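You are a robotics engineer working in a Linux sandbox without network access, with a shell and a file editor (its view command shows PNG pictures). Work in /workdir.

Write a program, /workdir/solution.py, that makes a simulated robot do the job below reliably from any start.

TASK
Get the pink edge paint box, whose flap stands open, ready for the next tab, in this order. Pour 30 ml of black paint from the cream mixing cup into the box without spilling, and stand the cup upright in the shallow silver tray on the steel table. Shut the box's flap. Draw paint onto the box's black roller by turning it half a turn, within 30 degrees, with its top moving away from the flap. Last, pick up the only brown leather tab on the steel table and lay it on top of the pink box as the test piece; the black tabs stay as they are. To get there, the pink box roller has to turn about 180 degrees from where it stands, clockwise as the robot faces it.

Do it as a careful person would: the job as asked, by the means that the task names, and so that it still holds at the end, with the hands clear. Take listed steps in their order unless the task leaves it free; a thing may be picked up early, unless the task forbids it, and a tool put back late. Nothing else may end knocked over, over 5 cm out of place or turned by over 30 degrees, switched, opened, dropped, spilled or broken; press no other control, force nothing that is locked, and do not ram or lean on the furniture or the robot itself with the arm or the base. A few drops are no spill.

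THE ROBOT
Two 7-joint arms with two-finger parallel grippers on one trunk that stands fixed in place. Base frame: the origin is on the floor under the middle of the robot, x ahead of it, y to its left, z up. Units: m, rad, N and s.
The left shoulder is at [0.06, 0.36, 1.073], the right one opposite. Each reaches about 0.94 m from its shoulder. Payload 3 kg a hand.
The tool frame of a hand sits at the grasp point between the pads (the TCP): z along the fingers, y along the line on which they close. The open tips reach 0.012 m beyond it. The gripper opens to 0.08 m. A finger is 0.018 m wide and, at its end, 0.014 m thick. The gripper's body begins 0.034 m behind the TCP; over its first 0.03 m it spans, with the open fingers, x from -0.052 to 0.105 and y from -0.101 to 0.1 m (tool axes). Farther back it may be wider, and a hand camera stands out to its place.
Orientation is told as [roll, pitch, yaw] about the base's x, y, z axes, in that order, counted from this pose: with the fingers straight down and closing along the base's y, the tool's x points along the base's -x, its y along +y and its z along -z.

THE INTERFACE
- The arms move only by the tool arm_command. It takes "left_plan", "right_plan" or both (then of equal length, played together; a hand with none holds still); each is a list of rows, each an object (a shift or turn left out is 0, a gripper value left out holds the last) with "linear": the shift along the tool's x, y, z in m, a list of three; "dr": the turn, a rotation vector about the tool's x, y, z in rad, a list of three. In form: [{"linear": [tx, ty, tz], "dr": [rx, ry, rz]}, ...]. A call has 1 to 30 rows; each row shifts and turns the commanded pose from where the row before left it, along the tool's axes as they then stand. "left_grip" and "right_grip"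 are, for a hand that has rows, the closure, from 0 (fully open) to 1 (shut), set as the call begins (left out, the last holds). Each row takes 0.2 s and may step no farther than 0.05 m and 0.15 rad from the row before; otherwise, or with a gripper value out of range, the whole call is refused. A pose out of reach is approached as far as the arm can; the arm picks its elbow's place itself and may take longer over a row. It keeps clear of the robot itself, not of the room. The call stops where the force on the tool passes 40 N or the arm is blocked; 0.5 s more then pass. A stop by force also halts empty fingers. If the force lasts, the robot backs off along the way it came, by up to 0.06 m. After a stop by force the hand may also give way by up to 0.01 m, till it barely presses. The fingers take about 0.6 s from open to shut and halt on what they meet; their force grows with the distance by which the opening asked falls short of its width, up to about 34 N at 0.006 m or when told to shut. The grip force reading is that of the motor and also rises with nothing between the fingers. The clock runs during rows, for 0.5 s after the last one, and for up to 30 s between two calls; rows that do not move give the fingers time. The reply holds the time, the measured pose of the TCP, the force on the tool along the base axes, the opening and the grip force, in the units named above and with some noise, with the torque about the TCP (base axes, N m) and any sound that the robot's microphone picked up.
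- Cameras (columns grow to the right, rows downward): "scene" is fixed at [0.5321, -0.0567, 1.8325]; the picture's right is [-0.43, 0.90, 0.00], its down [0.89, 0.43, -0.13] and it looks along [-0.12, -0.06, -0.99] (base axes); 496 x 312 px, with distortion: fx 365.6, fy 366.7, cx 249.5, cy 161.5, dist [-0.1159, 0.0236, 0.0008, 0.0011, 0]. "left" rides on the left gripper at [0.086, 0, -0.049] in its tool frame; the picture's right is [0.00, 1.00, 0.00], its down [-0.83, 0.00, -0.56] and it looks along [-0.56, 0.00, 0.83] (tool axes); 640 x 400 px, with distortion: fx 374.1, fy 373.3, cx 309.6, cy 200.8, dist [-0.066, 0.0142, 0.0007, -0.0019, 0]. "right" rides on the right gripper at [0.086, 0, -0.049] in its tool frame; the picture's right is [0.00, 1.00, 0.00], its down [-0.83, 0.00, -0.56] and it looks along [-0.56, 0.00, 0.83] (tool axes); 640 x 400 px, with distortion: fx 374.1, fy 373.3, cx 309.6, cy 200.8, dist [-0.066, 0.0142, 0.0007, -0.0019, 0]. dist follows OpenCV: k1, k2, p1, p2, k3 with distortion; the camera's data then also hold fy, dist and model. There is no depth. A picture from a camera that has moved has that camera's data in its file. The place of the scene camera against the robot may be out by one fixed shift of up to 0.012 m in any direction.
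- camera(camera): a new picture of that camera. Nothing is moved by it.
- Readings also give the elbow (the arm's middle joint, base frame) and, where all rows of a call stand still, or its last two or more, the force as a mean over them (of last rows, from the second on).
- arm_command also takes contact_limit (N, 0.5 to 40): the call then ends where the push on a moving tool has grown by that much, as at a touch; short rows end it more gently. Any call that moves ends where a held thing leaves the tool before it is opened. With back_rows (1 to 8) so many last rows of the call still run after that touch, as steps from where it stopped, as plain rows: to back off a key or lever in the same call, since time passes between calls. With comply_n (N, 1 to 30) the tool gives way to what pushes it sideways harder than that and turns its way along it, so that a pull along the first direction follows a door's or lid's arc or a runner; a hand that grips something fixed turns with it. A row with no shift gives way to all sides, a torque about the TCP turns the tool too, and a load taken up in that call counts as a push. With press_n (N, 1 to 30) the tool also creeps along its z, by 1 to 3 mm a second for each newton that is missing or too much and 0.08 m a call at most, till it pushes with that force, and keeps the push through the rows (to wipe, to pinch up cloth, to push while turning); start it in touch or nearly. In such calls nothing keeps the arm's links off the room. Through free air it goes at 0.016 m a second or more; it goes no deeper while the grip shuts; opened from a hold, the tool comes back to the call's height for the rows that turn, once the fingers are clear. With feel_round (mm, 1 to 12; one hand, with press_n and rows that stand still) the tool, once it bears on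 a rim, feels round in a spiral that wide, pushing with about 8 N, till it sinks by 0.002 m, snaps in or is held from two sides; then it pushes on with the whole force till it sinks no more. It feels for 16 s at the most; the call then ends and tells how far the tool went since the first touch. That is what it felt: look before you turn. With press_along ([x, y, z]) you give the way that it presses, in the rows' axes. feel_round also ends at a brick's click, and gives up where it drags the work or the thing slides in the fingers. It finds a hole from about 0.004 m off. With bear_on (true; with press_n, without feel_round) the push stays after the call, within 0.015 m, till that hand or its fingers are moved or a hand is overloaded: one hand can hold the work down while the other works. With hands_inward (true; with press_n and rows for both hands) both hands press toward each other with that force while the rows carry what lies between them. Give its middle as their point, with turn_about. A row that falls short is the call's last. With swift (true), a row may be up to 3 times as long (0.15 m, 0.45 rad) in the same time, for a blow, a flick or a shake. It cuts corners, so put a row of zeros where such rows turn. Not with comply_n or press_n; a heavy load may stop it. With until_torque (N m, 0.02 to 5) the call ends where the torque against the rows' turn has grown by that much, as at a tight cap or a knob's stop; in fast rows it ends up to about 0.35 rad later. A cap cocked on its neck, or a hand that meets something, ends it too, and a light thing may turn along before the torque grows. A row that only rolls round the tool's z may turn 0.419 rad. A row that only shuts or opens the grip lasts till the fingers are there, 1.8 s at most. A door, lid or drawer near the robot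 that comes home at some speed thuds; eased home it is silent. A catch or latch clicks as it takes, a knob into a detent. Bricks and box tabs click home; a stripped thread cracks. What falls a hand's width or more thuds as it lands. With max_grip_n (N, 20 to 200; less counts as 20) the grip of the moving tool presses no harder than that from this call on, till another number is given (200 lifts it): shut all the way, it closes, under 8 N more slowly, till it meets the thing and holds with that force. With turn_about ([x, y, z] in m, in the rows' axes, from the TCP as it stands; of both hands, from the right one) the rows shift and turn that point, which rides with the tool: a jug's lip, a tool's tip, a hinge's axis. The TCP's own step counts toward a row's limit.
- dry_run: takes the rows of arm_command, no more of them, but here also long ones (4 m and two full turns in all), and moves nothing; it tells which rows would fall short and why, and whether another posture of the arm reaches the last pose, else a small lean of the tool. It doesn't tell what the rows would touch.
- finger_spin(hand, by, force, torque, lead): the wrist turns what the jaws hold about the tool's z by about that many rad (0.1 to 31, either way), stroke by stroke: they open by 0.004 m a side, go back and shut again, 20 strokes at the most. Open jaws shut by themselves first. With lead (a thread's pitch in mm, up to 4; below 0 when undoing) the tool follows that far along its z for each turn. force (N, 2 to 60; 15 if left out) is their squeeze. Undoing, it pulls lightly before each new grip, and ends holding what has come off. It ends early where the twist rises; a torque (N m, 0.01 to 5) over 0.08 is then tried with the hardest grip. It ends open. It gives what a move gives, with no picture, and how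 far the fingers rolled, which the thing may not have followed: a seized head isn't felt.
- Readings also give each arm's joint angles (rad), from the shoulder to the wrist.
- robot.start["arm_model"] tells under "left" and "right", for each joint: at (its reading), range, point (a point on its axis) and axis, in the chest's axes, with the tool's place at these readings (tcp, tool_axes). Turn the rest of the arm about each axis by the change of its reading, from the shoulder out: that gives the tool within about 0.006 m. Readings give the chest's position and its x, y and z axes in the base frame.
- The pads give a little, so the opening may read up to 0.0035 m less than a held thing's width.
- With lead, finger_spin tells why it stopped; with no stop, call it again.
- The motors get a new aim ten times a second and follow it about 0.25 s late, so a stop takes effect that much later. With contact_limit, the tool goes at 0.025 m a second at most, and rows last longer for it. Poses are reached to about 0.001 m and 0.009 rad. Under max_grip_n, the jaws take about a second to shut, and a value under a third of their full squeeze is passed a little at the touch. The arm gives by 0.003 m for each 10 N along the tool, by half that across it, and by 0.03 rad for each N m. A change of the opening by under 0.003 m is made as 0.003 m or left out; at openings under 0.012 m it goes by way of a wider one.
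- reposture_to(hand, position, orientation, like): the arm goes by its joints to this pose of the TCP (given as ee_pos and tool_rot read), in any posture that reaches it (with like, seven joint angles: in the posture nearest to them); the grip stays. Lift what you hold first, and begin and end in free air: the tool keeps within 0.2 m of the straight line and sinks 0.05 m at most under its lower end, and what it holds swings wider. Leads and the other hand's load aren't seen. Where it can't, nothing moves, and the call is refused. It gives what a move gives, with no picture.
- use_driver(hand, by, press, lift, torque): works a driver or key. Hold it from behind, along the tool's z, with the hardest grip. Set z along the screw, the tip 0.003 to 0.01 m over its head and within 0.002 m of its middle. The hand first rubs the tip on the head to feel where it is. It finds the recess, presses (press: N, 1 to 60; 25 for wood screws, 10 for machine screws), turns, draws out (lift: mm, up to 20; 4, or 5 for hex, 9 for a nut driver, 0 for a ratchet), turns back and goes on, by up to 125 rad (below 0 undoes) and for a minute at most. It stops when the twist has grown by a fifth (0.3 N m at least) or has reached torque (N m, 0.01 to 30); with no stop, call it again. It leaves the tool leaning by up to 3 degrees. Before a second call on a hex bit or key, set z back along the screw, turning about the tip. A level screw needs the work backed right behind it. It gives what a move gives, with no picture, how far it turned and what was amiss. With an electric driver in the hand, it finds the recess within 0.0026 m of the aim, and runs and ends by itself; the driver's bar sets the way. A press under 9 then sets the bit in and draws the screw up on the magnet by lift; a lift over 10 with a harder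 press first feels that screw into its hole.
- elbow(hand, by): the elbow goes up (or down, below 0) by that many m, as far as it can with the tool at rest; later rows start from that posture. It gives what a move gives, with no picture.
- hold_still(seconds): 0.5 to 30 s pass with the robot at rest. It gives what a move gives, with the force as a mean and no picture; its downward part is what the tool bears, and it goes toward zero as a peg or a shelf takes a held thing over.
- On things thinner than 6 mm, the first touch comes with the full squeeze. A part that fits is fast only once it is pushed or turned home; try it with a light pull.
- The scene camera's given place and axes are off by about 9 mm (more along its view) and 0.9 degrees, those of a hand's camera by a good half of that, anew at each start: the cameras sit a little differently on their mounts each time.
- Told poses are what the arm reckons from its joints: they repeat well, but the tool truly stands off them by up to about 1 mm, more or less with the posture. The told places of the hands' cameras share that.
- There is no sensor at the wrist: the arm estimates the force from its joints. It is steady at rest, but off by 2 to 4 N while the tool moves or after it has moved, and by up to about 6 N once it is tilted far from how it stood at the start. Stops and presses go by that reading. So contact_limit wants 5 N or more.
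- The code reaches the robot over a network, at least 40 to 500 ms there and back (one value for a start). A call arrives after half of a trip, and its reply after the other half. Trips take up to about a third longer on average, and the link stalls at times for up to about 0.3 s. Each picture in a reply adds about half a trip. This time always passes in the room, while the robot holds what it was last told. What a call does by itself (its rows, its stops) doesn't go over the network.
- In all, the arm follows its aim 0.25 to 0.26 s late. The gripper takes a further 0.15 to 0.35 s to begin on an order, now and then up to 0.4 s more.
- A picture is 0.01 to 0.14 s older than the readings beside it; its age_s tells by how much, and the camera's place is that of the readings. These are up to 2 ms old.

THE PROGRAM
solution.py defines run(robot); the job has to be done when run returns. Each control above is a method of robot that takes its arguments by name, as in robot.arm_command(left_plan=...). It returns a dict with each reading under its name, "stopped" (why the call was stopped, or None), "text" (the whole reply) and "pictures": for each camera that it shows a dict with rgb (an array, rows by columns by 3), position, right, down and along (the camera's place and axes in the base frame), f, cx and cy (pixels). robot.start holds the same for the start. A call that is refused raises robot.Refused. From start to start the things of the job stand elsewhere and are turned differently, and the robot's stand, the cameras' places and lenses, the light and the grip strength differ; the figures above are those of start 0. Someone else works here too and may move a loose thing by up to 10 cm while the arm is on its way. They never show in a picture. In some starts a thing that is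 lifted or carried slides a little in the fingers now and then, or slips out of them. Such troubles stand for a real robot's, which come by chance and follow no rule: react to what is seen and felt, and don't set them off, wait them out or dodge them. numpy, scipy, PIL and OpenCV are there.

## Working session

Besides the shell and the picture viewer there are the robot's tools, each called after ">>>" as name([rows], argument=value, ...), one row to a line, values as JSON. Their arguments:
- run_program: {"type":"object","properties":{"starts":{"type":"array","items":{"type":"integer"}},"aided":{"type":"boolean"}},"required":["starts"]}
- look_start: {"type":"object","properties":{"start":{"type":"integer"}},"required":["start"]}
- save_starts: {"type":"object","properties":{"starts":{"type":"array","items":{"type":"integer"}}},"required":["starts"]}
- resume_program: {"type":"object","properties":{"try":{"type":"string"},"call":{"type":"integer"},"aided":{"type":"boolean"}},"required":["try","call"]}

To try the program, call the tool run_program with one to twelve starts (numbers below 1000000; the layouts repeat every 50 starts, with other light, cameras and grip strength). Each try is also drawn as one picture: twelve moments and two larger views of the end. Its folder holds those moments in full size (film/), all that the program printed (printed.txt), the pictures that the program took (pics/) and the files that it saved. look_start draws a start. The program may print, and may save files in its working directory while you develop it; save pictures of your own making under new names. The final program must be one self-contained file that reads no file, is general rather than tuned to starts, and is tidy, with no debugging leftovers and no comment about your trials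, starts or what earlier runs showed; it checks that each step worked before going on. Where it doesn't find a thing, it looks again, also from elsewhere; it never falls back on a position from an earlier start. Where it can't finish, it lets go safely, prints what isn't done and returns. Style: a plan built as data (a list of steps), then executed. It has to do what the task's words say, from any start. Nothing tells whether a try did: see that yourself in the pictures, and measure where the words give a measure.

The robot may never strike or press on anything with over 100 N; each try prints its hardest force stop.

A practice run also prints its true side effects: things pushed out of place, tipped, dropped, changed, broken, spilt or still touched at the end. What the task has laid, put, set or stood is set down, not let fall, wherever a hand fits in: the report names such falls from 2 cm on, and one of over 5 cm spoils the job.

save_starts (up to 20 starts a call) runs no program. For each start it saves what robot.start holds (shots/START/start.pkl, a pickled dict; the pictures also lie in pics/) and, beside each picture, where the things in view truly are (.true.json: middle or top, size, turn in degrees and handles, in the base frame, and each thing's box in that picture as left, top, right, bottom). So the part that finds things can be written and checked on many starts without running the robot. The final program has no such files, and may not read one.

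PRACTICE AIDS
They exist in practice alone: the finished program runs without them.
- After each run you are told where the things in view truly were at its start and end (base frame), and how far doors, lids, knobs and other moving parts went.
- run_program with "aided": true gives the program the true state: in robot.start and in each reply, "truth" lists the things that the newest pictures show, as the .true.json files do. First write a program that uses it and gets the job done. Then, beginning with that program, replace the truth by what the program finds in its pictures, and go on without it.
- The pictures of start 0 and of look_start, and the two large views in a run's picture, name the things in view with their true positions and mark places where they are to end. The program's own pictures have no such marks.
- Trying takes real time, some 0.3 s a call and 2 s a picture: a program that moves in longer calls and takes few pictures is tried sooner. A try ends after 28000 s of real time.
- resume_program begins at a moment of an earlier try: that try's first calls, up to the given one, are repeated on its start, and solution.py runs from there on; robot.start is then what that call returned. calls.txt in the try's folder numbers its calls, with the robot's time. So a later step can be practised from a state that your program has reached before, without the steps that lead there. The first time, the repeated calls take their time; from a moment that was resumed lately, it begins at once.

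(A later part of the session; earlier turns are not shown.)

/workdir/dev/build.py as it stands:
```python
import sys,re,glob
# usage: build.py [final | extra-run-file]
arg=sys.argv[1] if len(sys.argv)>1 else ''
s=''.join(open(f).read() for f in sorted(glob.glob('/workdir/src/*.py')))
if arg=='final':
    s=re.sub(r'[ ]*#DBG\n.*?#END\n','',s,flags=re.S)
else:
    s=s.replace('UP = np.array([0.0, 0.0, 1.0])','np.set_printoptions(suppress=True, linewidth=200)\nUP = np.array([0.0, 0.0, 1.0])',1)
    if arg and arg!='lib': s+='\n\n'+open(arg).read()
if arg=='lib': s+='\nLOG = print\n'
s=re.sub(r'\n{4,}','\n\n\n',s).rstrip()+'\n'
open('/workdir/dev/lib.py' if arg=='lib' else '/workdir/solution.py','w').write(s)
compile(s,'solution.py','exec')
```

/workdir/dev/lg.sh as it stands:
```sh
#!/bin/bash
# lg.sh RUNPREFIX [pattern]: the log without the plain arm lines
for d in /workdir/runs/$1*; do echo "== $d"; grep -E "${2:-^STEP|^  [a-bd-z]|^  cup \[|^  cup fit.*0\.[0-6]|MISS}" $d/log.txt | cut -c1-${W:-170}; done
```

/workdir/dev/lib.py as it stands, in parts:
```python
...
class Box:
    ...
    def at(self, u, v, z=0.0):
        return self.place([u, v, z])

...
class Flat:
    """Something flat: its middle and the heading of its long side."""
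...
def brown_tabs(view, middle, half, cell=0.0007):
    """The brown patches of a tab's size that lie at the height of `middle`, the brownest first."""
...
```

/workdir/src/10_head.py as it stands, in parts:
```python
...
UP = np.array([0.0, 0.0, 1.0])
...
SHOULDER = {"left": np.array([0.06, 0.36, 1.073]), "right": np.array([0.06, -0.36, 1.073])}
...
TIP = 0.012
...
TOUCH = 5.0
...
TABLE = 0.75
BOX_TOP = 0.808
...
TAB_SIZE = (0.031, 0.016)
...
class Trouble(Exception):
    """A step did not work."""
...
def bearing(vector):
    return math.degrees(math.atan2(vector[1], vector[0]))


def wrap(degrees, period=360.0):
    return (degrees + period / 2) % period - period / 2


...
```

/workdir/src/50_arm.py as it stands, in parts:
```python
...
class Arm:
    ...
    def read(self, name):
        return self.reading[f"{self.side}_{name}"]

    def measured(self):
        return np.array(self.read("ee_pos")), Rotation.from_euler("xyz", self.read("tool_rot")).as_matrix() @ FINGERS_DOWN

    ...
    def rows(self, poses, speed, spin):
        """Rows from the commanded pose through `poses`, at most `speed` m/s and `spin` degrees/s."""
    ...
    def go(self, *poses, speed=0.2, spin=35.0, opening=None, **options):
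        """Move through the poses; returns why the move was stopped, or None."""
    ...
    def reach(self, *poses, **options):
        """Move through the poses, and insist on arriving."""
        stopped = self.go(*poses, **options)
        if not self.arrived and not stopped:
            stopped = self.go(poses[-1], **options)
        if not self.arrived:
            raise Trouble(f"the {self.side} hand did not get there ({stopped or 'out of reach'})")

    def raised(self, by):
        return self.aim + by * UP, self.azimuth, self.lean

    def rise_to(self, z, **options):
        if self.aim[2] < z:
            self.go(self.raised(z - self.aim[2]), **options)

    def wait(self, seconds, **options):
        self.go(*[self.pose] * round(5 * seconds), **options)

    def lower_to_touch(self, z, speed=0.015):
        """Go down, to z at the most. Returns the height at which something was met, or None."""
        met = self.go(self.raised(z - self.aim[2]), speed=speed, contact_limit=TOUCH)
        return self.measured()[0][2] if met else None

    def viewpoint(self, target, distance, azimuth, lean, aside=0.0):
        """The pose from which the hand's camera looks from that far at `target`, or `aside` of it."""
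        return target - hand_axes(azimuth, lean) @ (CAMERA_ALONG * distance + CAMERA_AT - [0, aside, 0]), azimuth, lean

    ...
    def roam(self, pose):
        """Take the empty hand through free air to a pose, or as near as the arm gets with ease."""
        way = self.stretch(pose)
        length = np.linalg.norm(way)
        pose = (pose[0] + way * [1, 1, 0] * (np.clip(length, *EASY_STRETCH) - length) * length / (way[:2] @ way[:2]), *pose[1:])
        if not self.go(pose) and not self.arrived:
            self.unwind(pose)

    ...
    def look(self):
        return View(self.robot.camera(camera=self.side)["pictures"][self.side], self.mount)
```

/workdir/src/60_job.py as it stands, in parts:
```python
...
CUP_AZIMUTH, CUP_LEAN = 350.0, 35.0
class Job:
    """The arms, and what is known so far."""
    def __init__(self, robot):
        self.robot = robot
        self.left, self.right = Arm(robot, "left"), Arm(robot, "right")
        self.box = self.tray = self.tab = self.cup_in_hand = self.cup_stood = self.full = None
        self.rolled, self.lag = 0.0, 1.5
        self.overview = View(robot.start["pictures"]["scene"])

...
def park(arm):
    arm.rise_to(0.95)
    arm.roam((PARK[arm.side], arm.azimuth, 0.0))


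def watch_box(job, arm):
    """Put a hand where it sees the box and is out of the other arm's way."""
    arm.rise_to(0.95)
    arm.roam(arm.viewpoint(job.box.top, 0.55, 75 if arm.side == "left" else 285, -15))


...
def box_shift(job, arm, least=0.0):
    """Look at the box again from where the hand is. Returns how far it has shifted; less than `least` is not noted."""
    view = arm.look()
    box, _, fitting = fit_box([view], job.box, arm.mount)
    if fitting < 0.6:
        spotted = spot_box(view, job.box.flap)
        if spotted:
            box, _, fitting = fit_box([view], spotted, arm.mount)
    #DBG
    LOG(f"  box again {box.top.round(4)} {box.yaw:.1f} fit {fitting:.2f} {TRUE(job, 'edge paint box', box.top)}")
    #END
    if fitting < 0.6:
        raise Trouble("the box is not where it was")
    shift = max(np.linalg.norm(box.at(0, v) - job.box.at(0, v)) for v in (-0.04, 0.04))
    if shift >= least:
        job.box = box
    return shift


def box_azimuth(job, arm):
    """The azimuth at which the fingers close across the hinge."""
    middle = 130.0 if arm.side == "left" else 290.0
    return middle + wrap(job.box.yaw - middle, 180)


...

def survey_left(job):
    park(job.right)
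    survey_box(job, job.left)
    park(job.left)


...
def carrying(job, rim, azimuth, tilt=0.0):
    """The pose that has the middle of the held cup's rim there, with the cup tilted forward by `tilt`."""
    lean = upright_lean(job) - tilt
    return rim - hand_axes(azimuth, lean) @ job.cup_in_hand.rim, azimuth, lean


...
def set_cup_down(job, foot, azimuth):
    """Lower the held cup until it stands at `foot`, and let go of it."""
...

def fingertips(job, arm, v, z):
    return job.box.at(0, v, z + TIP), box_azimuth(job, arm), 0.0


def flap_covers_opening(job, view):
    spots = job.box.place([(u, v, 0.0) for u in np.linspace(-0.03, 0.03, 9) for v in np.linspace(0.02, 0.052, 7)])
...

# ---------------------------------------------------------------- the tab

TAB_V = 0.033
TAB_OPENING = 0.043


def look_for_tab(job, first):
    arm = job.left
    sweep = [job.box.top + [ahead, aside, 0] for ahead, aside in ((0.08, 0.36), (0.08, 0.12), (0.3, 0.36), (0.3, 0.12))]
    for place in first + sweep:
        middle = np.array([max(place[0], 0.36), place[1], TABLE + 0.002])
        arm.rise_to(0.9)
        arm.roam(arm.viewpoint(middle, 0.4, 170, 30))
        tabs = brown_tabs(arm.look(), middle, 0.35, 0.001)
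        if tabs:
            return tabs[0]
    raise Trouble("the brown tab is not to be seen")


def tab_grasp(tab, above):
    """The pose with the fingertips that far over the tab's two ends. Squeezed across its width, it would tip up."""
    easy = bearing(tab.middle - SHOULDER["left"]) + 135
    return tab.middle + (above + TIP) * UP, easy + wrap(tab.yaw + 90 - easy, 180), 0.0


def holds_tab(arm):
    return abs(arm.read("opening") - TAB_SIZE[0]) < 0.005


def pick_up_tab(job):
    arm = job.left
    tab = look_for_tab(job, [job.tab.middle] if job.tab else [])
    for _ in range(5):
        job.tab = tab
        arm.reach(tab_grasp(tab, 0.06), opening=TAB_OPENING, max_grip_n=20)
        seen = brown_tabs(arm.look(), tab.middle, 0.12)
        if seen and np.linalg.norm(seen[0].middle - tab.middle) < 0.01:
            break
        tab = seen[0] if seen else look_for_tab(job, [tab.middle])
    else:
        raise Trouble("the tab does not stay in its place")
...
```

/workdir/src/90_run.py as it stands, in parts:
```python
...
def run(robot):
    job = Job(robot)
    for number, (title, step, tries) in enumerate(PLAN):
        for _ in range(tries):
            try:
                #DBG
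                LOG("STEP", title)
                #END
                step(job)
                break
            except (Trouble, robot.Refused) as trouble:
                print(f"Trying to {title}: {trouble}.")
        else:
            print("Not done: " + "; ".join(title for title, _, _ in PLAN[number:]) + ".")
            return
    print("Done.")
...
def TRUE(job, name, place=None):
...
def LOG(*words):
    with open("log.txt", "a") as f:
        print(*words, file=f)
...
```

>>> run_program(starts=[18,39,0], aided=true)

```text
start 18: the program ran to its end; ended at 70 s after 50 calls; force stops 0; side effects: none; picture: runs/018_start18/film.png
truly, at the start (base frame, m): mixing cup middle [0.552, -0.252, 0.795], turned 5.0 degrees; edge paint box middle [0.26, -0.194, 0.788], turned -95.0 degrees; drying tray middle [0.835, -0.236, 0.758], turned 163.0 degrees; pink paint box flap middle [0.26, -0.195, 0.838], turned to 115.0 degrees (shut 0.0, open 115.0); pink box roller middle [0.258, -0.224, 0.794], turned to 0.0 degrees (shut 0.0, open 360.0); leather tab middle [0.279, 0.332, 0.751], turned 95.0 degrees; leather tab middle [0.527, -0.015, 0.762], turned 18.0 degrees; leather tab middle [0.539, -0.011, 0.761], turned 20.0 degrees; leather tab middle [0.541, -0.027, 0.759], turned -39.0 degrees; leather tab middle [0.561, -0.031, 0.762], turned -12.0 degrees; leather tab middle [0.552, -0.004, 0.76], turned -21.0 degrees; leather tab middle [0.539, 0.019, 0.759], turned -7.0 degrees; leather tab middle [0.511, 0.001, 0.757], turned -78.0 degrees; leather tab middle [0.547, -0.015, 0.757], turned 45.0 degrees; leather tab middle [0.518, -0.039, 0.757], turned 41.0 degrees; leather tab middle [0.514, -0.033, 0.755], turned -33.0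 degrees
truly, at the end (base frame, m): mixing cup middle [0.552, -0.252, 0.795], turned 5.0 degrees; edge paint box middle [0.261, -0.194, 0.788], turned -95.0 degrees; drying tray middle [0.835, -0.236, 0.758], turned 163.0 degrees; pink paint box flap middle [0.264, -0.153, 0.807], turned to -0.0 degrees (shut 0.0, open 115.0); pink box roller middle [0.258, -0.224, 0.794], turned to 0.1 degrees (shut 0.0, open 360.0); leather tab middle [0.279, 0.332, 0.751], turned 95.0 degrees; wiping rag middle [0.336, 0.143, 0.76], its own corners [[0.257, 0.187, 0.759], [0.262, 0.091, 0.762], [0.41, 0.07, 0.757], [0.402, 0.163, 0.76]], 39% lying open; leather tab middle [0.399, 0.076, 0.751], turned -45.0 degrees; leather tab middle [0.339, 0.028, 0.751], turned -40.0 degrees; leather tab middle [0.419, 0.042, 0.758], turned 1.0 degrees; leather tab middle [0.426, 0.047, 0.753], turned 3.0 degrees; leather tab middle [0.382, 0.03, 0.754], turned 33.0 degrees; leather tab middle [0.37, 0.025, 0.752], turned 75.0 degrees; leather tab middle [0.416, 0.032, 0.756], turned -33.0 degrees; leather tab middle [0.347, 0.014, 0.753], turned -79.0 degrees; leather tab middle [0.246, 0.014, 0.751], turned -66.0 degrees
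truly, parts that move: pink paint box flap turns from 0 (shut) to 115 (open) degrees: 115 at the start, -0 to 115 on the way, -0 at the end; pink box roller turns from 0 (shut) to 360 (open) degrees: 0 at the start, 0 to 0.1 on the way, 0.1 at the end
Trying to lay the brown tab on the box: the left hand did not get there (out of reach).
Trying to lay the brown tab on the box: the left hand did not get there (out of reach).
Trying to lay the brown tab on the box: the left hand did not get there (out of reach).
Trying to lay the brown tab on the box: the left hand did not get there (out of reach).
Trying to lay the brown tab on the box: the left hand did not get there (out of reach).
Not done: lay the brown tab on the box.

start 39: the program ran to its end; ended at 92 s after 46 calls; force stops 0; side effects: none; picture: runs/018_start39/film.png
truly, at the start (base frame, m): mixing cup middle [0.527, -0.151, 0.795], turned -33.0 degrees; edge paint box middle [0.36, -0.094, 0.788], turned -95.0 degrees; drying tray middle [0.7, -0.145, 0.758], turned 0.0 degrees; pink paint box flap middle [0.36, -0.095, 0.838], turned to 115.0 degrees (shut 0.0, open 115.0); pink box roller middle [0.358, -0.124, 0.794], turned to 0.0 degrees (shut 0.0, open 360.0); leather tab middle [0.325, 0.377, 0.751], turned 84.0 degrees; leather tab middle [0.572, 0.14, 0.758], turned -68.0 degrees; leather tab middle [0.598, 0.126, 0.756], turned 18.0 degrees; leather tab middle [0.627, 0.085, 0.762], turned 18.0 degrees; leather tab middle [0.639, 0.119, 0.759], turned -7.0 degrees; leather tab middle [0.642, 0.151, 0.759], turned 30.0 degrees; leather tab middle [0.611, 0.101, 0.757], turned -78.0 degrees; leather tab middle [0.594, 0.148, 0.754], turned 14.0 degrees; leather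 tab middle [0.584, 0.114, 0.755], turned -13.0 degrees; leather tab middle [0.622, 0.163, 0.756], turned -4.0 degrees; leather tab middle [0.639, 0.089, 0.761], turned 20.0 degrees
truly, at the end (base frame, m): mixing cup middle [0.527, -0.151, 0.795], turned -33.0 degrees; edge paint box middle [0.361, -0.094, 0.788], turned -95.0 degrees; drying tray middle [0.7, -0.145, 0.758], turned 0.0 degrees; pink paint box flap middle [0.364, -0.052, 0.807], turned to -0.0 degrees (shut 0.0, open 115.0); pink box roller middle [0.358, -0.124, 0.794], turned to 0.1 degrees (shut 0.0, open 360.0); leather tab middle [0.362, -0.062, 0.809], turned -4.0 degrees; wiping rag middle [0.436, 0.243, 0.76], its own corners [[0.357, 0.287, 0.759], [0.362, 0.191, 0.762], [0.51, 0.17, 0.757], [0.502, 0.263, 0.76]], 39% lying open; leather tab middle [0.499, 0.176, 0.751], turned -45.0 degrees; leather tab middle [0.519, 0.142, 0.758], turned 1.0 degrees; leather tab middle [0.482, 0.13, 0.754], turned 33.0 degrees; leather tab middle [0.516, 0.132, 0.756], turned -33.0 degrees; leather tab middle [0.439, 0.128, 0.751], turned -40.0 degrees; leather tab middle [0.47, 0.125, 0.752], turned 75.0 degrees; leather tab middle [0.509, 0.123, 0.757], turned 5.0 degrees; leather tab middle [0.545, 0.13, 0.758], turned -39.0 degrees; leather tab middle [0.561, 0.14, 0.756], turned 33.0 degrees
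truly, parts that move: pink paint box flap turns from 0 (shut) to 115 (open) degrees: 115 at the start, -0 to 115 on the way, -0 at the end; pink box roller turns from 0 (shut) to 360 (open) degrees: 0 at the start, 0 to 0.1 on the way, 0.1 at the end
Done.

start 0: the program ran to its end; ended at 105 s after 58 calls; force stops 0; side effects: none; picture: runs/018_start0/film.png
truly, at the start (base frame, m): mixing cup middle [0.584, -0.207, 0.795], turned 48.0 degrees; edge paint box middle [0.41, -0.144, 0.788], turned -95.0 degrees; drying tray middle [0.75, -0.195, 0.758], turned 0.0 degrees; pink paint box flap middle [0.41, -0.145, 0.838], turned to 115.0 degrees (shut 0.0, open 115.0); pink box roller middle [0.408, -0.174, 0.794], turned to 0.0 degrees (shut 0.0, open 360.0); leather tab middle [0.622, 0.09, 0.758], turned -68.0 degrees; leather tab middle [0.595, 0.08, 0.758], turned -39.0 degrees; leather tab middle [0.611, 0.09, 0.756], turned 33.0 degrees; leather tab middle [0.569, 0.092, 0.758], turned 1.0 degrees; leather tab middle [0.689, 0.126, 0.758], turned -51.0 degrees; leather tab middle [0.672, 0.112, 0.756], turned -4.0 degrees; leather tab middle [0.644, 0.098, 0.754], turned 14.0 degrees; leather tab middle [0.677, 0.121, 0.755], turned 25.0 degrees; leather tab middle [0.612, 0.094, 0.752], turned 7.0 degrees; leather tab middle [0.576, 0.096, 0.753], turned 3.0 degrees; leather tab middle [0.566, 0.082, 0.756], turned -33.0 degrees
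truly, at the end (base frame, m): mixing cup middle [0.584, -0.207, 0.795], turned 48.0 degrees; edge paint box middle [0.41, -0.144, 0.788], turned -94.0 degrees; drying tray middle [0.75, -0.195, 0.758], turned 0.0 degrees; pink paint box flap middle [0.413, -0.102, 0.807], turned to -0.0 degrees (shut 0.0, open 115.0); pink box roller middle [0.408, -0.174, 0.794], turned to 0.1 degrees (shut 0.0, open 360.0); leather tab middle [0.413, -0.112, 0.809], turned -4.0 degrees; wiping rag middle [0.486, 0.192, 0.76], its own corners [[0.408, 0.237, 0.759], [0.412, 0.141, 0.762], [0.56, 0.119, 0.757], [0.552, 0.213, 0.76]], 39% lying open; leather tab middle [0.549, 0.125, 0.751], turned -45.0 degrees; leather tab middle [0.489, 0.077, 0.751], turned -40.0 degrees; leather tab middle [0.569, 0.092, 0.758], turned 1.0 degrees
truly, parts that move: pink paint box flap turns from 0 (shut) to 115 (open) degrees: 115 at the start, -0 to 115 on the way, -0 at the end; pink box roller turns from 0 (shut) to 360 (open) degrees: 0 at the start, 0 to 0.1 on the way, 0.1 at the end
Trying to lay the brown tab on the box: the left hand did not get there (stopped in row 10 (left hand): the held thing left the tool; the commanded pose is now the measured one).
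Done.
```

```bash
cd /workdir && W=260 dev/lg.sh 018 "^  tab|^  laid|MISS|UNW" ; grep -A14 "  tab met" runs/018_start0/log.txt | head -16 | cut -c1-200
```

```text
== /workdir/runs/018_start0
l t=46.5 [ 0.414  -0.1025  0.815 ] az 176 ln 0.0 err [0.4 0.1 5.4] 0.4 F [-2.1, -0.6, 1.7] op 0.0 q [ 0.43  0.56  0.47  2.08 -0.43  0.6   1.13] MISS stopped in row 7 (left hand): the force on the tool changed by as much as was asked; the c
  tabs [(0.44, [0.3927, 0.3662], 106), (0.43, [0.3927, 0.3663], 106), (0.39, [0.3927, 0.3662], 106), (0.34, [0.3927, 0.3662], 107)]
  tabs [(0.36, [0.3917, 0.3669], 106), (0.33, [0.3917, 0.3668], 106), (0.29, [0.3916, 0.3669], 106), (0.29, [0.3917, 0.3668], 106)]
  tab [0.3917 0.3669 0.752 ] 106 TRUE err [-0.3 -1.1  1. ] yaw 106.0 tilt 0
l t=60.5 [0.3915 0.3668 0.758 ] az 196 ln 0.0 err [-0.6  0.3  4.3] 0.2 F [-1.1, 0.6, 2.4] op 0.0426 q [-0.13  0.28  0.    2.86 -0.4  -0.01  0.56] MISS stopped in row 6 (left hand): the force on the tool changed by as much as was asked; the c
  tab met 0.7623 opening 0.0304 TRUE err [-1.  -1.  -1.7] yaw 106.0 tilt 2
l t=68.4 [0.4218 0.0042 0.82  ] az 86 ln 0.0 err [-12.  141.8  -9.3] 43.1 F [-1.1, 0.7, 0.4] op 0.019 q [-0.12  0.25  0.57  2.67 -0.46  0.29 -0.01] MISS stopped in row 10 (left hand): the held thing left the tool; the commanded pose is now the
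  tabs [(0.33, [0.3901, 0.1921], 78), (0.31, [0.3902, 0.1921], 78), (0.27, [0.3901, 0.192], 78), (0.23, [0.3901, 0.1921], 78)]
  tabs [(0.41, [0.3892, 0.192], 78), (0.37, [0.3892, 0.192], 78), (0.37, [0.3892, 0.192], 78), (0.33, [0.3892, 0.192], 78)]
  tab [0.3892 0.192  0.752 ] 78 TRUE err [-0.8 -1.   1. ] yaw 78.0 tilt 180
l t=80.5 [0.3894 0.1921 0.758 ] az 168 ln 0.0 err [-0.3  0.1  4.4] 0.4 F [-0.5, 0.2, 3.1] op 0.0429 q [-0.02  0.36  0.3   2.7  -0.85  0.14  0.91] MISS stopped in row 7 (left hand): the force on the tool changed by as much as was asked; the c
  tab met 0.7624 opening 0.0304 TRUE err [ 0.  -0.5 -0.6] yaw 79.0 tilt 178
l t=94.7 [ 0.413  -0.1126  0.815 ] az 86 ln 0.0 err [-0.1  0.   5.6] 0.3 F [-0.8, -0.6, 2.2] op 0.0304 q [ 0.13  0.73  0.81  2.01 -0.78  0.74 -0.22] MISS stopped in row 7 (left hand): the force on the tool changed by as much as was asked; the c
  tabs [(1.43, [0.4128, -0.1127], 176), (1.42, [0.4129, -0.1127], 176), (1.4, [0.4129, -0.1127], 176), (1.37, [0.4129, -0.1127], 176)]
  laid met 0.8206 TRUE err [-0.2 -0.7  1. ] yaw -4.0 tilt 180
== /workdir/runs/018_start18
l t=39.6 [ 0.2642 -0.1511  0.815 ] az 176 ln 0.0 err [ 0.3 -0.1  5.1] 0.3 F [0.0, 0.9, 0.4] op 0.0005 q [ 0.71  0.48  0.45  2.2  -0.41  0.55  1.4 ] MISS stopped in row 8 (left hand): the force on the tool changed by as much as was asked; the c
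  tabs [(0.38, [0.2788, 0.3316], 96), (0.35, [0.2787, 0.3318], 95), (0.33, [0.2787, 0.3319], 95), (0.26, [0.2787, 0.3318], 96)]
l t=47.8 [0.2788 0.3316 0.824 ] az 186 ln 0.0 err [ 18.4 -28.2  40.3] 5.8 F [0.1, -0.9, -1.9] op 0.0432 q [-0.76 -1.34  1.49  3.03  1.41  1.43 -0.59] MISS None
l t=48.7 [0.2788 0.3316 0.824 ] az 186 ln 0.0 err [ 17.9 -27.   38.5] 5.4 F [0.7, -0.1, -0.8] op 0.0432 q [-0.77 -1.53  1.55  3.03  1.49  1.6  -0.6 ] MISS None
  tabs [(0.37, [0.2795, 0.3322], 96), (0.34, [0.2795, 0.3323], 96), (0.3, [0.2795, 0.3322], 96), (0.24, [0.2795, 0.3322], 96)]
l t=53.2 [0.2795 0.3322 0.824 ] az 186 ln 0.0 err [17.7 -1.  43. ] 6.2 F [0.1, 0.1, -0.1] op 0.0432 q [-0.87 -1.6   1.55  3.04  1.49  1.67 -0.71] MISS None
l t=54.0 [0.2795 0.3322 0.824 ] az 186 ln 0.0 err [17.9 -1.1 43.1] 6.4 F [0.2, 0.5, 0.1] op 0.0432 q [-0.88 -1.6   1.54  3.03  1.49  1.67 -0.72] MISS None
  tabs [(0.37, [0.2791, 0.332], 95), (0.34, [0.2792, 0.3321], 95), (0.29, [0.2792, 0.332], 96), (0.25, [0.2792, 0.3321], 96)]
l t=58.5 [0.2791 0.332  0.824 ] az 185 ln 0.0 err [17.9 -1.2 43.3] 6.4 F [1.2, -0.8, 0.2] op 0.0432 q [-0.87 -1.66  1.56  3.03  1.51  1.73 -0.73] MISS None
l t=59.4 [0.2791 0.332  0.824 ] az 185 ln 0.0 err [17.9 -0.7 43. ] 6.4 F [0.1, 0.3, -0.5] op 0.0432 q [-0.87 -1.72  1.58  3.03  1.53  1.79 -0.73] MISS None
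  tabs [(0.37, [0.2792, 0.3322], 95), (0.33, [0.2793, 0.3321], 95), (0.3, [0.2793, 0.332], 95), (0.24, [0.2792, 0.3321], 96)]
l t=64.1 [0.2792 0.3322 0.824 ] az 185 ln 0.0 err [18.5 -0.7 42.9] 6.1 F [1.9, -0.6, -0.1] op 0.0432 q [-0.87 -1.65  1.56  3.03  1.51  1.72 -0.73] MISS None
l t=65.0 [0.2792 0.3322 0.824 ] az 185 ln 0.0 err [18.4 -0.7 41.8] 5.8 F [0.9, 0.2, -0.7] op 0.0432 q [-0.87 -1.72  1.59  3.03  1.54  1.79 -0.72] MISS None
  tabs [(0.37, [0.2796, 0.3321], 96), (0.33, [0.2796, 0.3322], 95), (0.3, [0.2796, 0.3322], 95), (0.23, [0.2795, 0.3321], 95)]
l t=69.4 [0.2796 0.3321 0.824 ] az 186 ln 0.0 err [17.2  0.1 43.7] 6.3 F [-0.1, 0.6, -0.5] op 0.0432 q [-0.87 -1.59  1.54  3.04  1.48  1.66 -0.72] MISS None
l t=70.2 [0.2796 0.3321 0.824 ] az 186 ln 0.0 err [18.1 -0.3 43.3] 6.2 F [-0.1, 0.5, -0.2] op 0.0432 q [-0.87 -1.59  1.54  3.03  1.48  1.66 -0.73] MISS None
== /workdir/runs/018_start39
l t=48.7 [ 0.3639 -0.051   0.815 ] az 176 ln 0.0 err [ 0.2 -0.2  5.3] 0.2 F [1.6, -1.1, 0.2] op 0.0 q [ 0.45  0.4   0.44  2.34 -0.38  0.46  1.13] MISS stopped in row 7 (left hand): the force on the tool changed by as much as was asked; the c
  tabs [(0.39, [0.3255, 0.3766], 84), (0.37, [0.3255, 0.3764], 85), (0.29, [0.3255, 0.3767], 84), (0.28, [0.3256, 0.3766], 84)]
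  tabs [(0.37, [0.3235, 0.3776], 84), (0.35, [0.3235, 0.3777], 84), (0.34, [0.3235, 0.3776], 85), (0.28, [0.3236, 0.3776], 85)]
  tab [0.3235 0.3776 0.752 ] 84 TRUE err [-1.5  0.6  1. ] yaw 84.0 tilt 0
l t=64.7 [0.3235 0.3776 0.758 ] az 174 ln 0.0 err [0.6 0.4 4.1] 0.2 F [0.8, -0.7, 0.5] op 0.043 q [-2.01 -0.41  2.37  2.87  1.65  0.28 -1.36] MISS stopped in row 9 (left hand): the force on the tool changed by as much as was asked; the c
  tab met 0.7621 opening 0.0304 TRUE err [-0.4 -0.3 -4.6] yaw 84.0 tilt 0
l t=80.2 [ 0.3625 -0.0612  0.815 ] az 86 ln 0.0 err [-0.5 -0.1  5.5] 0.3 F [0.5, -1.1, -0.8] op 0.0304 q [-1.44 -0.49  2.45  2.3   0.63  0.53 -1.13] MISS stopped in row 9 (left hand): the force on the tool changed by as much as was asked; the c
  tabs [(1.45, [0.362, -0.0614], 176), (1.44, [0.362, -0.0613], 176), (1.43, [0.3619, -0.0613], 176), (1.38, [0.3618, -0.0613], 176)]
  laid met 0.8205 TRUE err [-0.   0.6  1. ] yaw -4.0 tilt 0
  tab met 0.7623 opening 0.0304 TRUE err [-1.  -1.  -1.7] yaw 106.0 tilt 2
l t=68.4 [0.4218 0.0042 0.82  ] az 86 ln 0.0 err [-12.  141.8  -9.3] 43.1 F [-1.1, 0.7, 0.4] op 0.019 q [-0.12  0.25  0.57  2.67 -0.46  0.29 -0.01] MISS stopped in row 10 (left hand): the held thing l
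STEP lay the brown tab on the box
l t=69.8 [0.4098 0.146  0.9   ] az 129 ln -0.5 err [ 0.   0.4 -0.5] 0.2 F [0.1, -0.3, 0.6] op 0.0 q [-0.25 -0.13  0.83  2.7   0.2   0.53 -0.49] 
l t=72.1 [0.412  0.3633 1.0655] az 170 ln 30.0 err [-0.2 -0.8  1.3] 0.1 F [0.5, -2.3, 0.6] op 0.0 q [-0.52 -0.3   0.52  2.32  0.03  1.59 -0.24] 
  tabs [(0.33, [0.3901, 0.1921], 78), (0.31, [0.3902, 0.1921], 78), (0.27, [0.3901, 0.192], 78), (0.23, [0.3901, 0.1921], 78)]
l t=75.1 [0.3901 0.1921 0.824 ] az 168 ln 0.0 err [ 1.1  0.6 -0.2] 0.3 F [0.7, 0.0, 1.2] op 0.0429 q [-0.38  0.12  0.78  2.8  -0.31  0.28  0.48] 
  tabs [(0.41, [0.3892, 0.192], 78), (0.37, [0.3892, 0.192], 78), (0.37, [0.3892, 0.192], 78), (0.33, [0.3892, 0.192], 78)]
  tab [0.3892 0.192  0.752 ] 78 TRUE err [-0.8 -1.   1. ] yaw 78.0 tilt 180
l t=76.8 [0.3892 0.192  0.789 ] az 168 ln 0.0 err [-0.5  0.1  0.1] 0.3 F [-0.4, -0.1, 1.1] op 0.0429 q [-0.18  0.26  0.5   2.75 -0.66  0.2   0.74] 
l t=78.5 [0.3892 0.192  0.767 ] az 168 ln 0.0 err [ 0.4  0.1 -0.6] 0.4 F [-0.6, -0.5, 1.9] op 0.0429 q [-0.04  0.34  0.32  2.71 -0.83  0.15  0.89] 
l t=80.5 [0.3894 0.1921 0.758 ] az 168 ln 0.0 err [-0.3  0.1  4.4] 0.4 F [-0.5, 0.2, 3.1] op 0.0429 q [-0.02  0.36  0.3   2.7  -0.85  0.14  0.91] MISS stopped in row 7 (left hand): the force on the to
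l t=81.5 [0.3891 0.1922 0.7625] az 168 ln -0.3 err [ 0.1 -0.1 -0.1] 0.0 F [-0.6, 0.4, 3.1] op 0.0429 q [-0.02  0.36  0.3   2.7  -0.85  0.14  0.91] 
l t=84.4 [0.3891 0.1922 0.7625] az 168 ln -0.3 err [ 0.1 -0.1  0. ] 0.0 F [-0.6, -0.6, 1.8] op 0.0304 q [-0.02  0.36  0.3   2.7  -0.85  0.14  0.91] 
l t=86.2 [0.3892 0.1921 0.7925] az 168 ln -0.3 err [-0.2  0.4 -0.1] 0.1 F [-1.1, 0.5, 0.4] op 0.0304 q [-0.18  0.25  0.5   2.76 -0.64  0.2   0.74] 
  tab met 0.7624 opening 0.0304 TRUE err [ 0.  -0.5 -0.6] yaw 79.0 tilt 178
```

```bash
cd /workdir && cat > dev/x_dry.py <<'E'
def run(robot):
    job = Job(robot); arm = job.left
    park(job.right)
    arm.roam(arm.viewpoint(np.array([.36,.33,.752]), 0.4, 170, 30))
    for x, y, yaw in [(.279,.332,95),(.279,.332,30),(.279,.332,150),(.295,.332,95),(.31,.332,95),(.31,.38,30),(.25,.332,95)]:
        tab = Flat(np.array([x, y, .752]), yaw)
        r = robot.dry_run(left_plan=arm.rows([tab_grasp(tab, 0.06), tab_grasp(tab, 0)], 9, 900))
        print(x, y, yaw, 'L', [k for k in r if k != 'text'], r['text'][:500])
    arm.roam((np.array([.3,.8,1.1]),180,0))
    arm = job.right
    for x, y in [(.279,.332),(.3,.38),(.3,.42)]:
        tab = Flat(np.array([x, y, .752]), 95)
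        p = [(tab.middle + (h + TIP) * UP, 290., 0.) for h in (.1, .06, 0)]
        r = robot.dry_run(right_plan=arm.rows(p, 9, 900))
        print(x, y, 'R', r['text'][:500])
E
python dev/build.py dev/x_dry.py
```

```text
(no output)
```

>>> run_program(starts=[18], aided=true)

```text
start 18: the program ran to its end; ended at 8 s after 13 calls; force stops 0; side effects: none; picture: runs/019_start18/film.png
truly, at the start (base frame, m): mixing cup middle [0.552, -0.252, 0.795], turned 5.0 degrees; edge paint box middle [0.26, -0.194, 0.788], turned -95.0 degrees; drying tray middle [0.835, -0.236, 0.758], turned 163.0 degrees; pink paint box flap middle [0.26, -0.195, 0.838], turned to 115.0 degrees (shut 0.0, open 115.0); pink box roller middle [0.258, -0.224, 0.794], turned to 0.0 degrees (shut 0.0, open 360.0); leather tab middle [0.279, 0.332, 0.751], turned 95.0 degrees; leather tab middle [0.527, -0.015, 0.762], turned 18.0 degrees; leather tab middle [0.539, -0.011, 0.761], turned 20.0 degrees; leather tab middle [0.541, -0.027, 0.759], turned -39.0 degrees; leather tab middle [0.561, -0.031, 0.762], turned -12.0 degrees; leather tab middle [0.552, -0.004, 0.76], turned -21.0 degrees; leather tab middle [0.539, 0.019, 0.759], turned -7.0 degrees; leather tab middle [0.511, 0.001, 0.757], turned -78.0 degrees; leather tab middle [0.547, -0.015, 0.757], turned 45.0 degrees; leather tab middle [0.518, -0.039, 0.757], turned 41.0 degrees; leather tab middle [0.514, -0.033, 0.755], turned -33.0 degrees
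truly, at the end (base frame, m): mixing cup middle [0.552, -0.252, 0.795], turned 5.0 degrees; edge paint box middle [0.26, -0.194, 0.788], turned -95.0 degrees; drying tray middle [0.835, -0.236, 0.758], turned 163.0 degrees; pink paint box flap middle [0.26, -0.195, 0.838], turned to 115.0 degrees (shut 0.0, open 115.0); pink box roller middle [0.258, -0.224, 0.794], turned to 0.0 degrees (shut 0.0, open 360.0); leather tab middle [0.279, 0.332, 0.751], turned 95.0 degrees
truly, parts that move: pink paint box flap turns from 0 (shut) to 115 (open) degrees: 115 at the start, 115 to 115 on the way, 115 at the end; pink box roller turns from 0 (shut) to 360 (open) degrees: 0 at the start, 0 to 0 on the way, 0 at the end
0.279 0.332 95 L ['stopped', 'left hand would fall short', 'truth', 'pictures'] left hand would fall short: row 1, 2 (row 1: joint 4 at its end (1 is at the shoulder); short by 0.049 m and 0.122 rad; another posture of the arm reaches the last pose)
0.279 0.332 30 L ['stopped', 'left hand would fall short', 'truth', 'pictures'] left hand would fall short: row 1, 2 (row 1: joint 4 at its end (1 is at the shoulder); short by 0.048 m and 0.175 rad; another posture of the arm reaches the last pose)
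0.279 0.332 150 L ['stopped', 'left hand would fall short', 'truth', 'pictures'] left hand would fall short: row 1, 2 (row 1: joint 4 at its end (1 is at the shoulder); short by 0.052 m and 0.384 rad; another posture of the arm reaches the last pose)
0.295 0.332 95 L ['stopped', 'left hand would fall short', 'truth', 'pictures'] left hand would fall short: row 1, 2 (row 1: joint 4 at its end (1 is at the shoulder); short by 0.027 m and 0.07 rad; another posture of the arm reaches the last pose)
0.31 0.332 95 L ['stopped', 'every row is in reach', 'truth', 'pictures'] every row is in reach
0.31 0.38 30 L ['stopped', 'every row is in reach', 'truth', 'pictures'] every row is in reach
0.25 0.332 95 L ['stopped', 'left hand would fall short', 'truth', 'pictures'] left hand would fall short: row 1, 2 (row 1: joint 2, 4 at its end (1 is at the shoulder); short by 0.07 m and 0.157 rad; no clear posture reaches the last pose from here; it does with the tool turned by [-0.192, 0.175, 0.0] rad about the base axes)
0.279 0.332 R every row is in reach
0.3 0.38 R every row is in reach
0.3 0.42 R right hand would fall short: row 1, 2, 3 (row 1: the arm is stretched; short by 0.01 m and 0.017 rad; no clear posture reaches the last pose from here; it does with the tool turned by [0.471, -0.227, 0.0] rad about the base axes)
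```

```bash
cd /workdir && python - <<'E'
s=open('src/60_job.py').read()
def rep(a,b,n=1):
    global s
    assert s.count(a)>=1,a
    s=s.replace(a,b) if n==0 else s.replace(a,b,n)
rep('''    """Look at the box again from where the hand is. Returns how far it has shifted; less than `least` is not noted."""''',
'''    """Look at the box again. Returns how far it has shifted, without end if unseen; less than `least` is not noted."""''')
rep('''    if fitting < 0.6:
        raise Trouble("the box is not where it was")
''','''    if fitting < 0.6:
        return math.inf
''')
i=s.index('def box_azimuth'); j=s.index('def survey_left')
s=s[:i]+'''def fingertips(job, arm, v, z, twist=0.0):
    """The pose with the fingertips at that spot of the box, closing across its hinge or twisted from there."""
    easy = 130.0 if arm.side == "left" else 290.0
    return job.box.at(0, v, z + TIP), easy + wrap(job.box.yaw + twist - easy, 180), 0.0


def hover_over_box(job, arm, v, twist=0.0, **options):
    """Bring the fingers over that spot of the box, following the box if it has been moved."""
    arm.rise_to(BOX_TOP + 0.08)
    for height in (0.07, 0.2, 0.07, 0.2, 0.07):
        arm.reach(fingertips(job, arm, v, height, twist), **options)
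        if box_shift(job, arm) < 0.01 and height < 0.1:
            return
    raise Trouble("the box is not to be found again")


'''+s[j:]
rep('''def fingertips(job, arm, v, z):
    return job.box.at(0, v, z + TIP), box_azimuth(job, arm), 0.0


''','')
rep('''    arm = job.right
    rim = job.box.top + [0.0, 0.0, 0.14]''','''    arm = job.right
    arm.rise_to(BOX_TOP + 0.12, speed=0.08)
    rim = job.box.top + [0.0, 0.0, 0.14]''')
i=s.index('# ---------------------------------------------------------------- the tab')
s=s[:i]+'''# ---------------------------------------------------------------- the tab

TAB_V = 0.033
TAB_OPENING = 0.043
LEFT_ASIDE = np.array([0.45, 0.68, 1.15])


def look_for_tab(job, first):
    arm = job.left
    if job.tab_arm is job.right:
        watch_box(job, job.right)
    sweep = [job.box.top + [ahead, aside, 0] for ahead, aside in ((0.08, 0.36), (0.08, 0.12), (0.3, 0.36), (0.3, 0.12))]
    for place in first + sweep:
        middle = np.array([max(place[0], 0.36), place[1], TABLE + 0.002])
        arm.rise_to(0.9)
        arm.roam(arm.viewpoint(middle, 0.4, 170, 30))
        tabs = brown_tabs(arm.look(), middle, 0.35, 0.001)
        if tabs:
            return tabs[0]
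    raise Trouble("the brown tab is not to be seen")


def arm_for_tab(job, tab):
    """The left arm, unless the tab lies too near its shoulder; the other arm makes room."""
    if np.linalg.norm((tab.middle - SHOULDER["left"])[:2]) > 0.255:
        if job.tab_arm is job.right:
            watch_box(job, job.right)
        return job.left
    job.left.rise_to(0.95)
    job.left.roam((LEFT_ASIDE, 180.0, 0.0))
    job.right.rise_to(0.92)
    job.right.roam(tab_grasp(job.right, tab, 0.16))
    return job.right


def tab_grasp(arm, tab, above):
    """The pose with the fingertips that far over the tab's two ends. Squeezed across its width, it would tip up."""
    easy = bearing(tab.middle - SHOULDER[arm.side]) + (135 if arm.side == "left" else 225)
    return tab.middle + (above + TIP) * UP, easy + wrap(tab.yaw + 90 - easy, 180), 0.0


def holds_tab(job):
    return job.tab_arm is not None and abs(job.tab_arm.read("opening") - TAB_SIZE[0]) < 0.005


def pick_up_tab(job):
    tab = look_for_tab(job, [job.tab.middle] if job.tab else [])
    for _ in range(5):
        job.tab, job.tab_arm = tab, arm_for_tab(job, tab)
        arm = job.tab_arm
        arm.reach(tab_grasp(arm, tab, 0.06), opening=TAB_OPENING, max_grip_n=20)
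        seen = brown_tabs(arm.look(), tab.middle, 0.12)
        if seen and np.linalg.norm(seen[0].middle - tab.middle) < 0.01:
            break
        tab = seen[0] if seen else look_for_tab(job, [tab.middle])
    else:
        raise Trouble("the tab does not stay in its place")
    job.tab = tab = seen[0]
    #DBG
    LOG(f"  tab {tab.middle.round(4)} {tab.yaw:.0f} {TRUE(job, 'leather tab', tab.middle)}")
    #END
    arm.reach(tab_grasp(arm, tab, 0.025), speed=0.08)
    met = arm.go(tab_grasp(arm, tab, 0.003), contact_limit=TOUCH + 2) or arm.lower_to_touch(TABLE + TIP - 0.004, speed=0.005)
    if not met:
        raise Trouble("the fingers did not find the table")
    arm.go(arm.raised(0.0001))
    for _ in range(2):
        arm.wait(1.6, opening=0.0)
        if not arm.reading["stopped"]:
            break
    arm.go(arm.raised(0.01), arm.raised(0.03), speed=0.04)
    #DBG
    LOG(f"  tab met {met} opening {arm.read('opening')} {TRUE(job, 'leather tab', arm.measured()[0] - TIP * UP)}")
    #END
    if not holds_tab(job):
        raise Trouble("the tab is not in the fingers")


def set_tab_down(arm, z):
    """Lower the held tab until the fingers meet a top at the height z, and let go of it."""
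    if not arm.lower_to_touch(z + TIP - 0.005, speed=0.005):
        raise Trouble("nothing was met under the tab")
    #DBG
    LOG(f"  laying at {arm.aim.round(4)} opening {arm.read('opening')}")
    #END
    arm.go(arm.raised(0.0005))
    arm.wait(1.0, opening=TAB_OPENING)
    arm.go(arm.raised(0.015), speed=0.04)


def lay_tab(job):
    def over(v, z):
        return fingertips(job, arm, v, z, 90.0)

    if not holds_tab(job):
        pick_up_tab(job)
    arm = job.tab_arm
    arm.reach(over(0.15, max(0.0, arm.aim[2] - TIP - BOX_TOP)), speed=0.15)
    if arm is job.right or box_shift(job, job.right, 0.006) >= 0.006:
        hover_over_box(job, arm, TAB_V, 90.0, speed=0.12)
    else:
        arm.reach(over(0.11, 0.015), over(TAB_V, 0.015), speed=0.08)
    arm.reach(over(TAB_V, 0.005), speed=0.06)
    if holds_tab(job):
        set_tab_down(arm, BOX_TOP)
    arm.go(over(TAB_V - 0.02, 0.08), speed=0.1)
    tabs = brown_tabs(arm.look(), job.box.at(0, TAB_V, 0.002), 0.05)
    #DBG
    LOG(f"  laid {tabs and TRUE(job, 'leather tab', tabs[0].middle)}")
    #END
    if not tabs:
        raise Trouble("the tab is not seen on the box")
    park(arm)


def let_go(job):
    """Put back what the hands hold, and take them clear."""
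    def cup():
        job.right.rise_to(0.95, speed=0.08)
        job.right.go(carrying(job, job.cup_stood.rim + 0.11 * UP, CUP_AZIMUTH), speed=0.1, spin=10)
        set_cup_down(job, job.cup_stood.foot, CUP_AZIMUTH)

    def tab():
        job.tab_arm.rise_to(BOX_TOP + 0.04)
        job.tab_arm.go(*[tab_grasp(job.tab_arm, job.tab, above) for above in (0.08, 0.015)], speed=0.1)
        set_tab_down(job.tab_arm, TABLE)

    for needed, action in ((job.cup_in_hand, cup), (holds_tab(job), tab),
                           (True, lambda: park(job.right)), (True, lambda: park(job.left))):
        try:
            if needed:
                action()
        except (Trouble, job.robot.Refused) as trouble:
            print(f"Trying to let go: {trouble}.")
'''
rep('self.box = self.tray = self.tab = self.cup_in_hand','self.box = self.tray = self.tab = self.tab_arm = self.cup_in_hand')
open('src/60_job.py','w').write(s)
r=open('src/90_run.py').read()
r=r.replace('''        else:
            print("Not done''','''        else:
            let_go(job)
            print("Not done''')
open('src/90_run.py','w').write(r)
E
grep -n "box_azimuth" src/*; python dev/build.py
```

```text
(no output)
```

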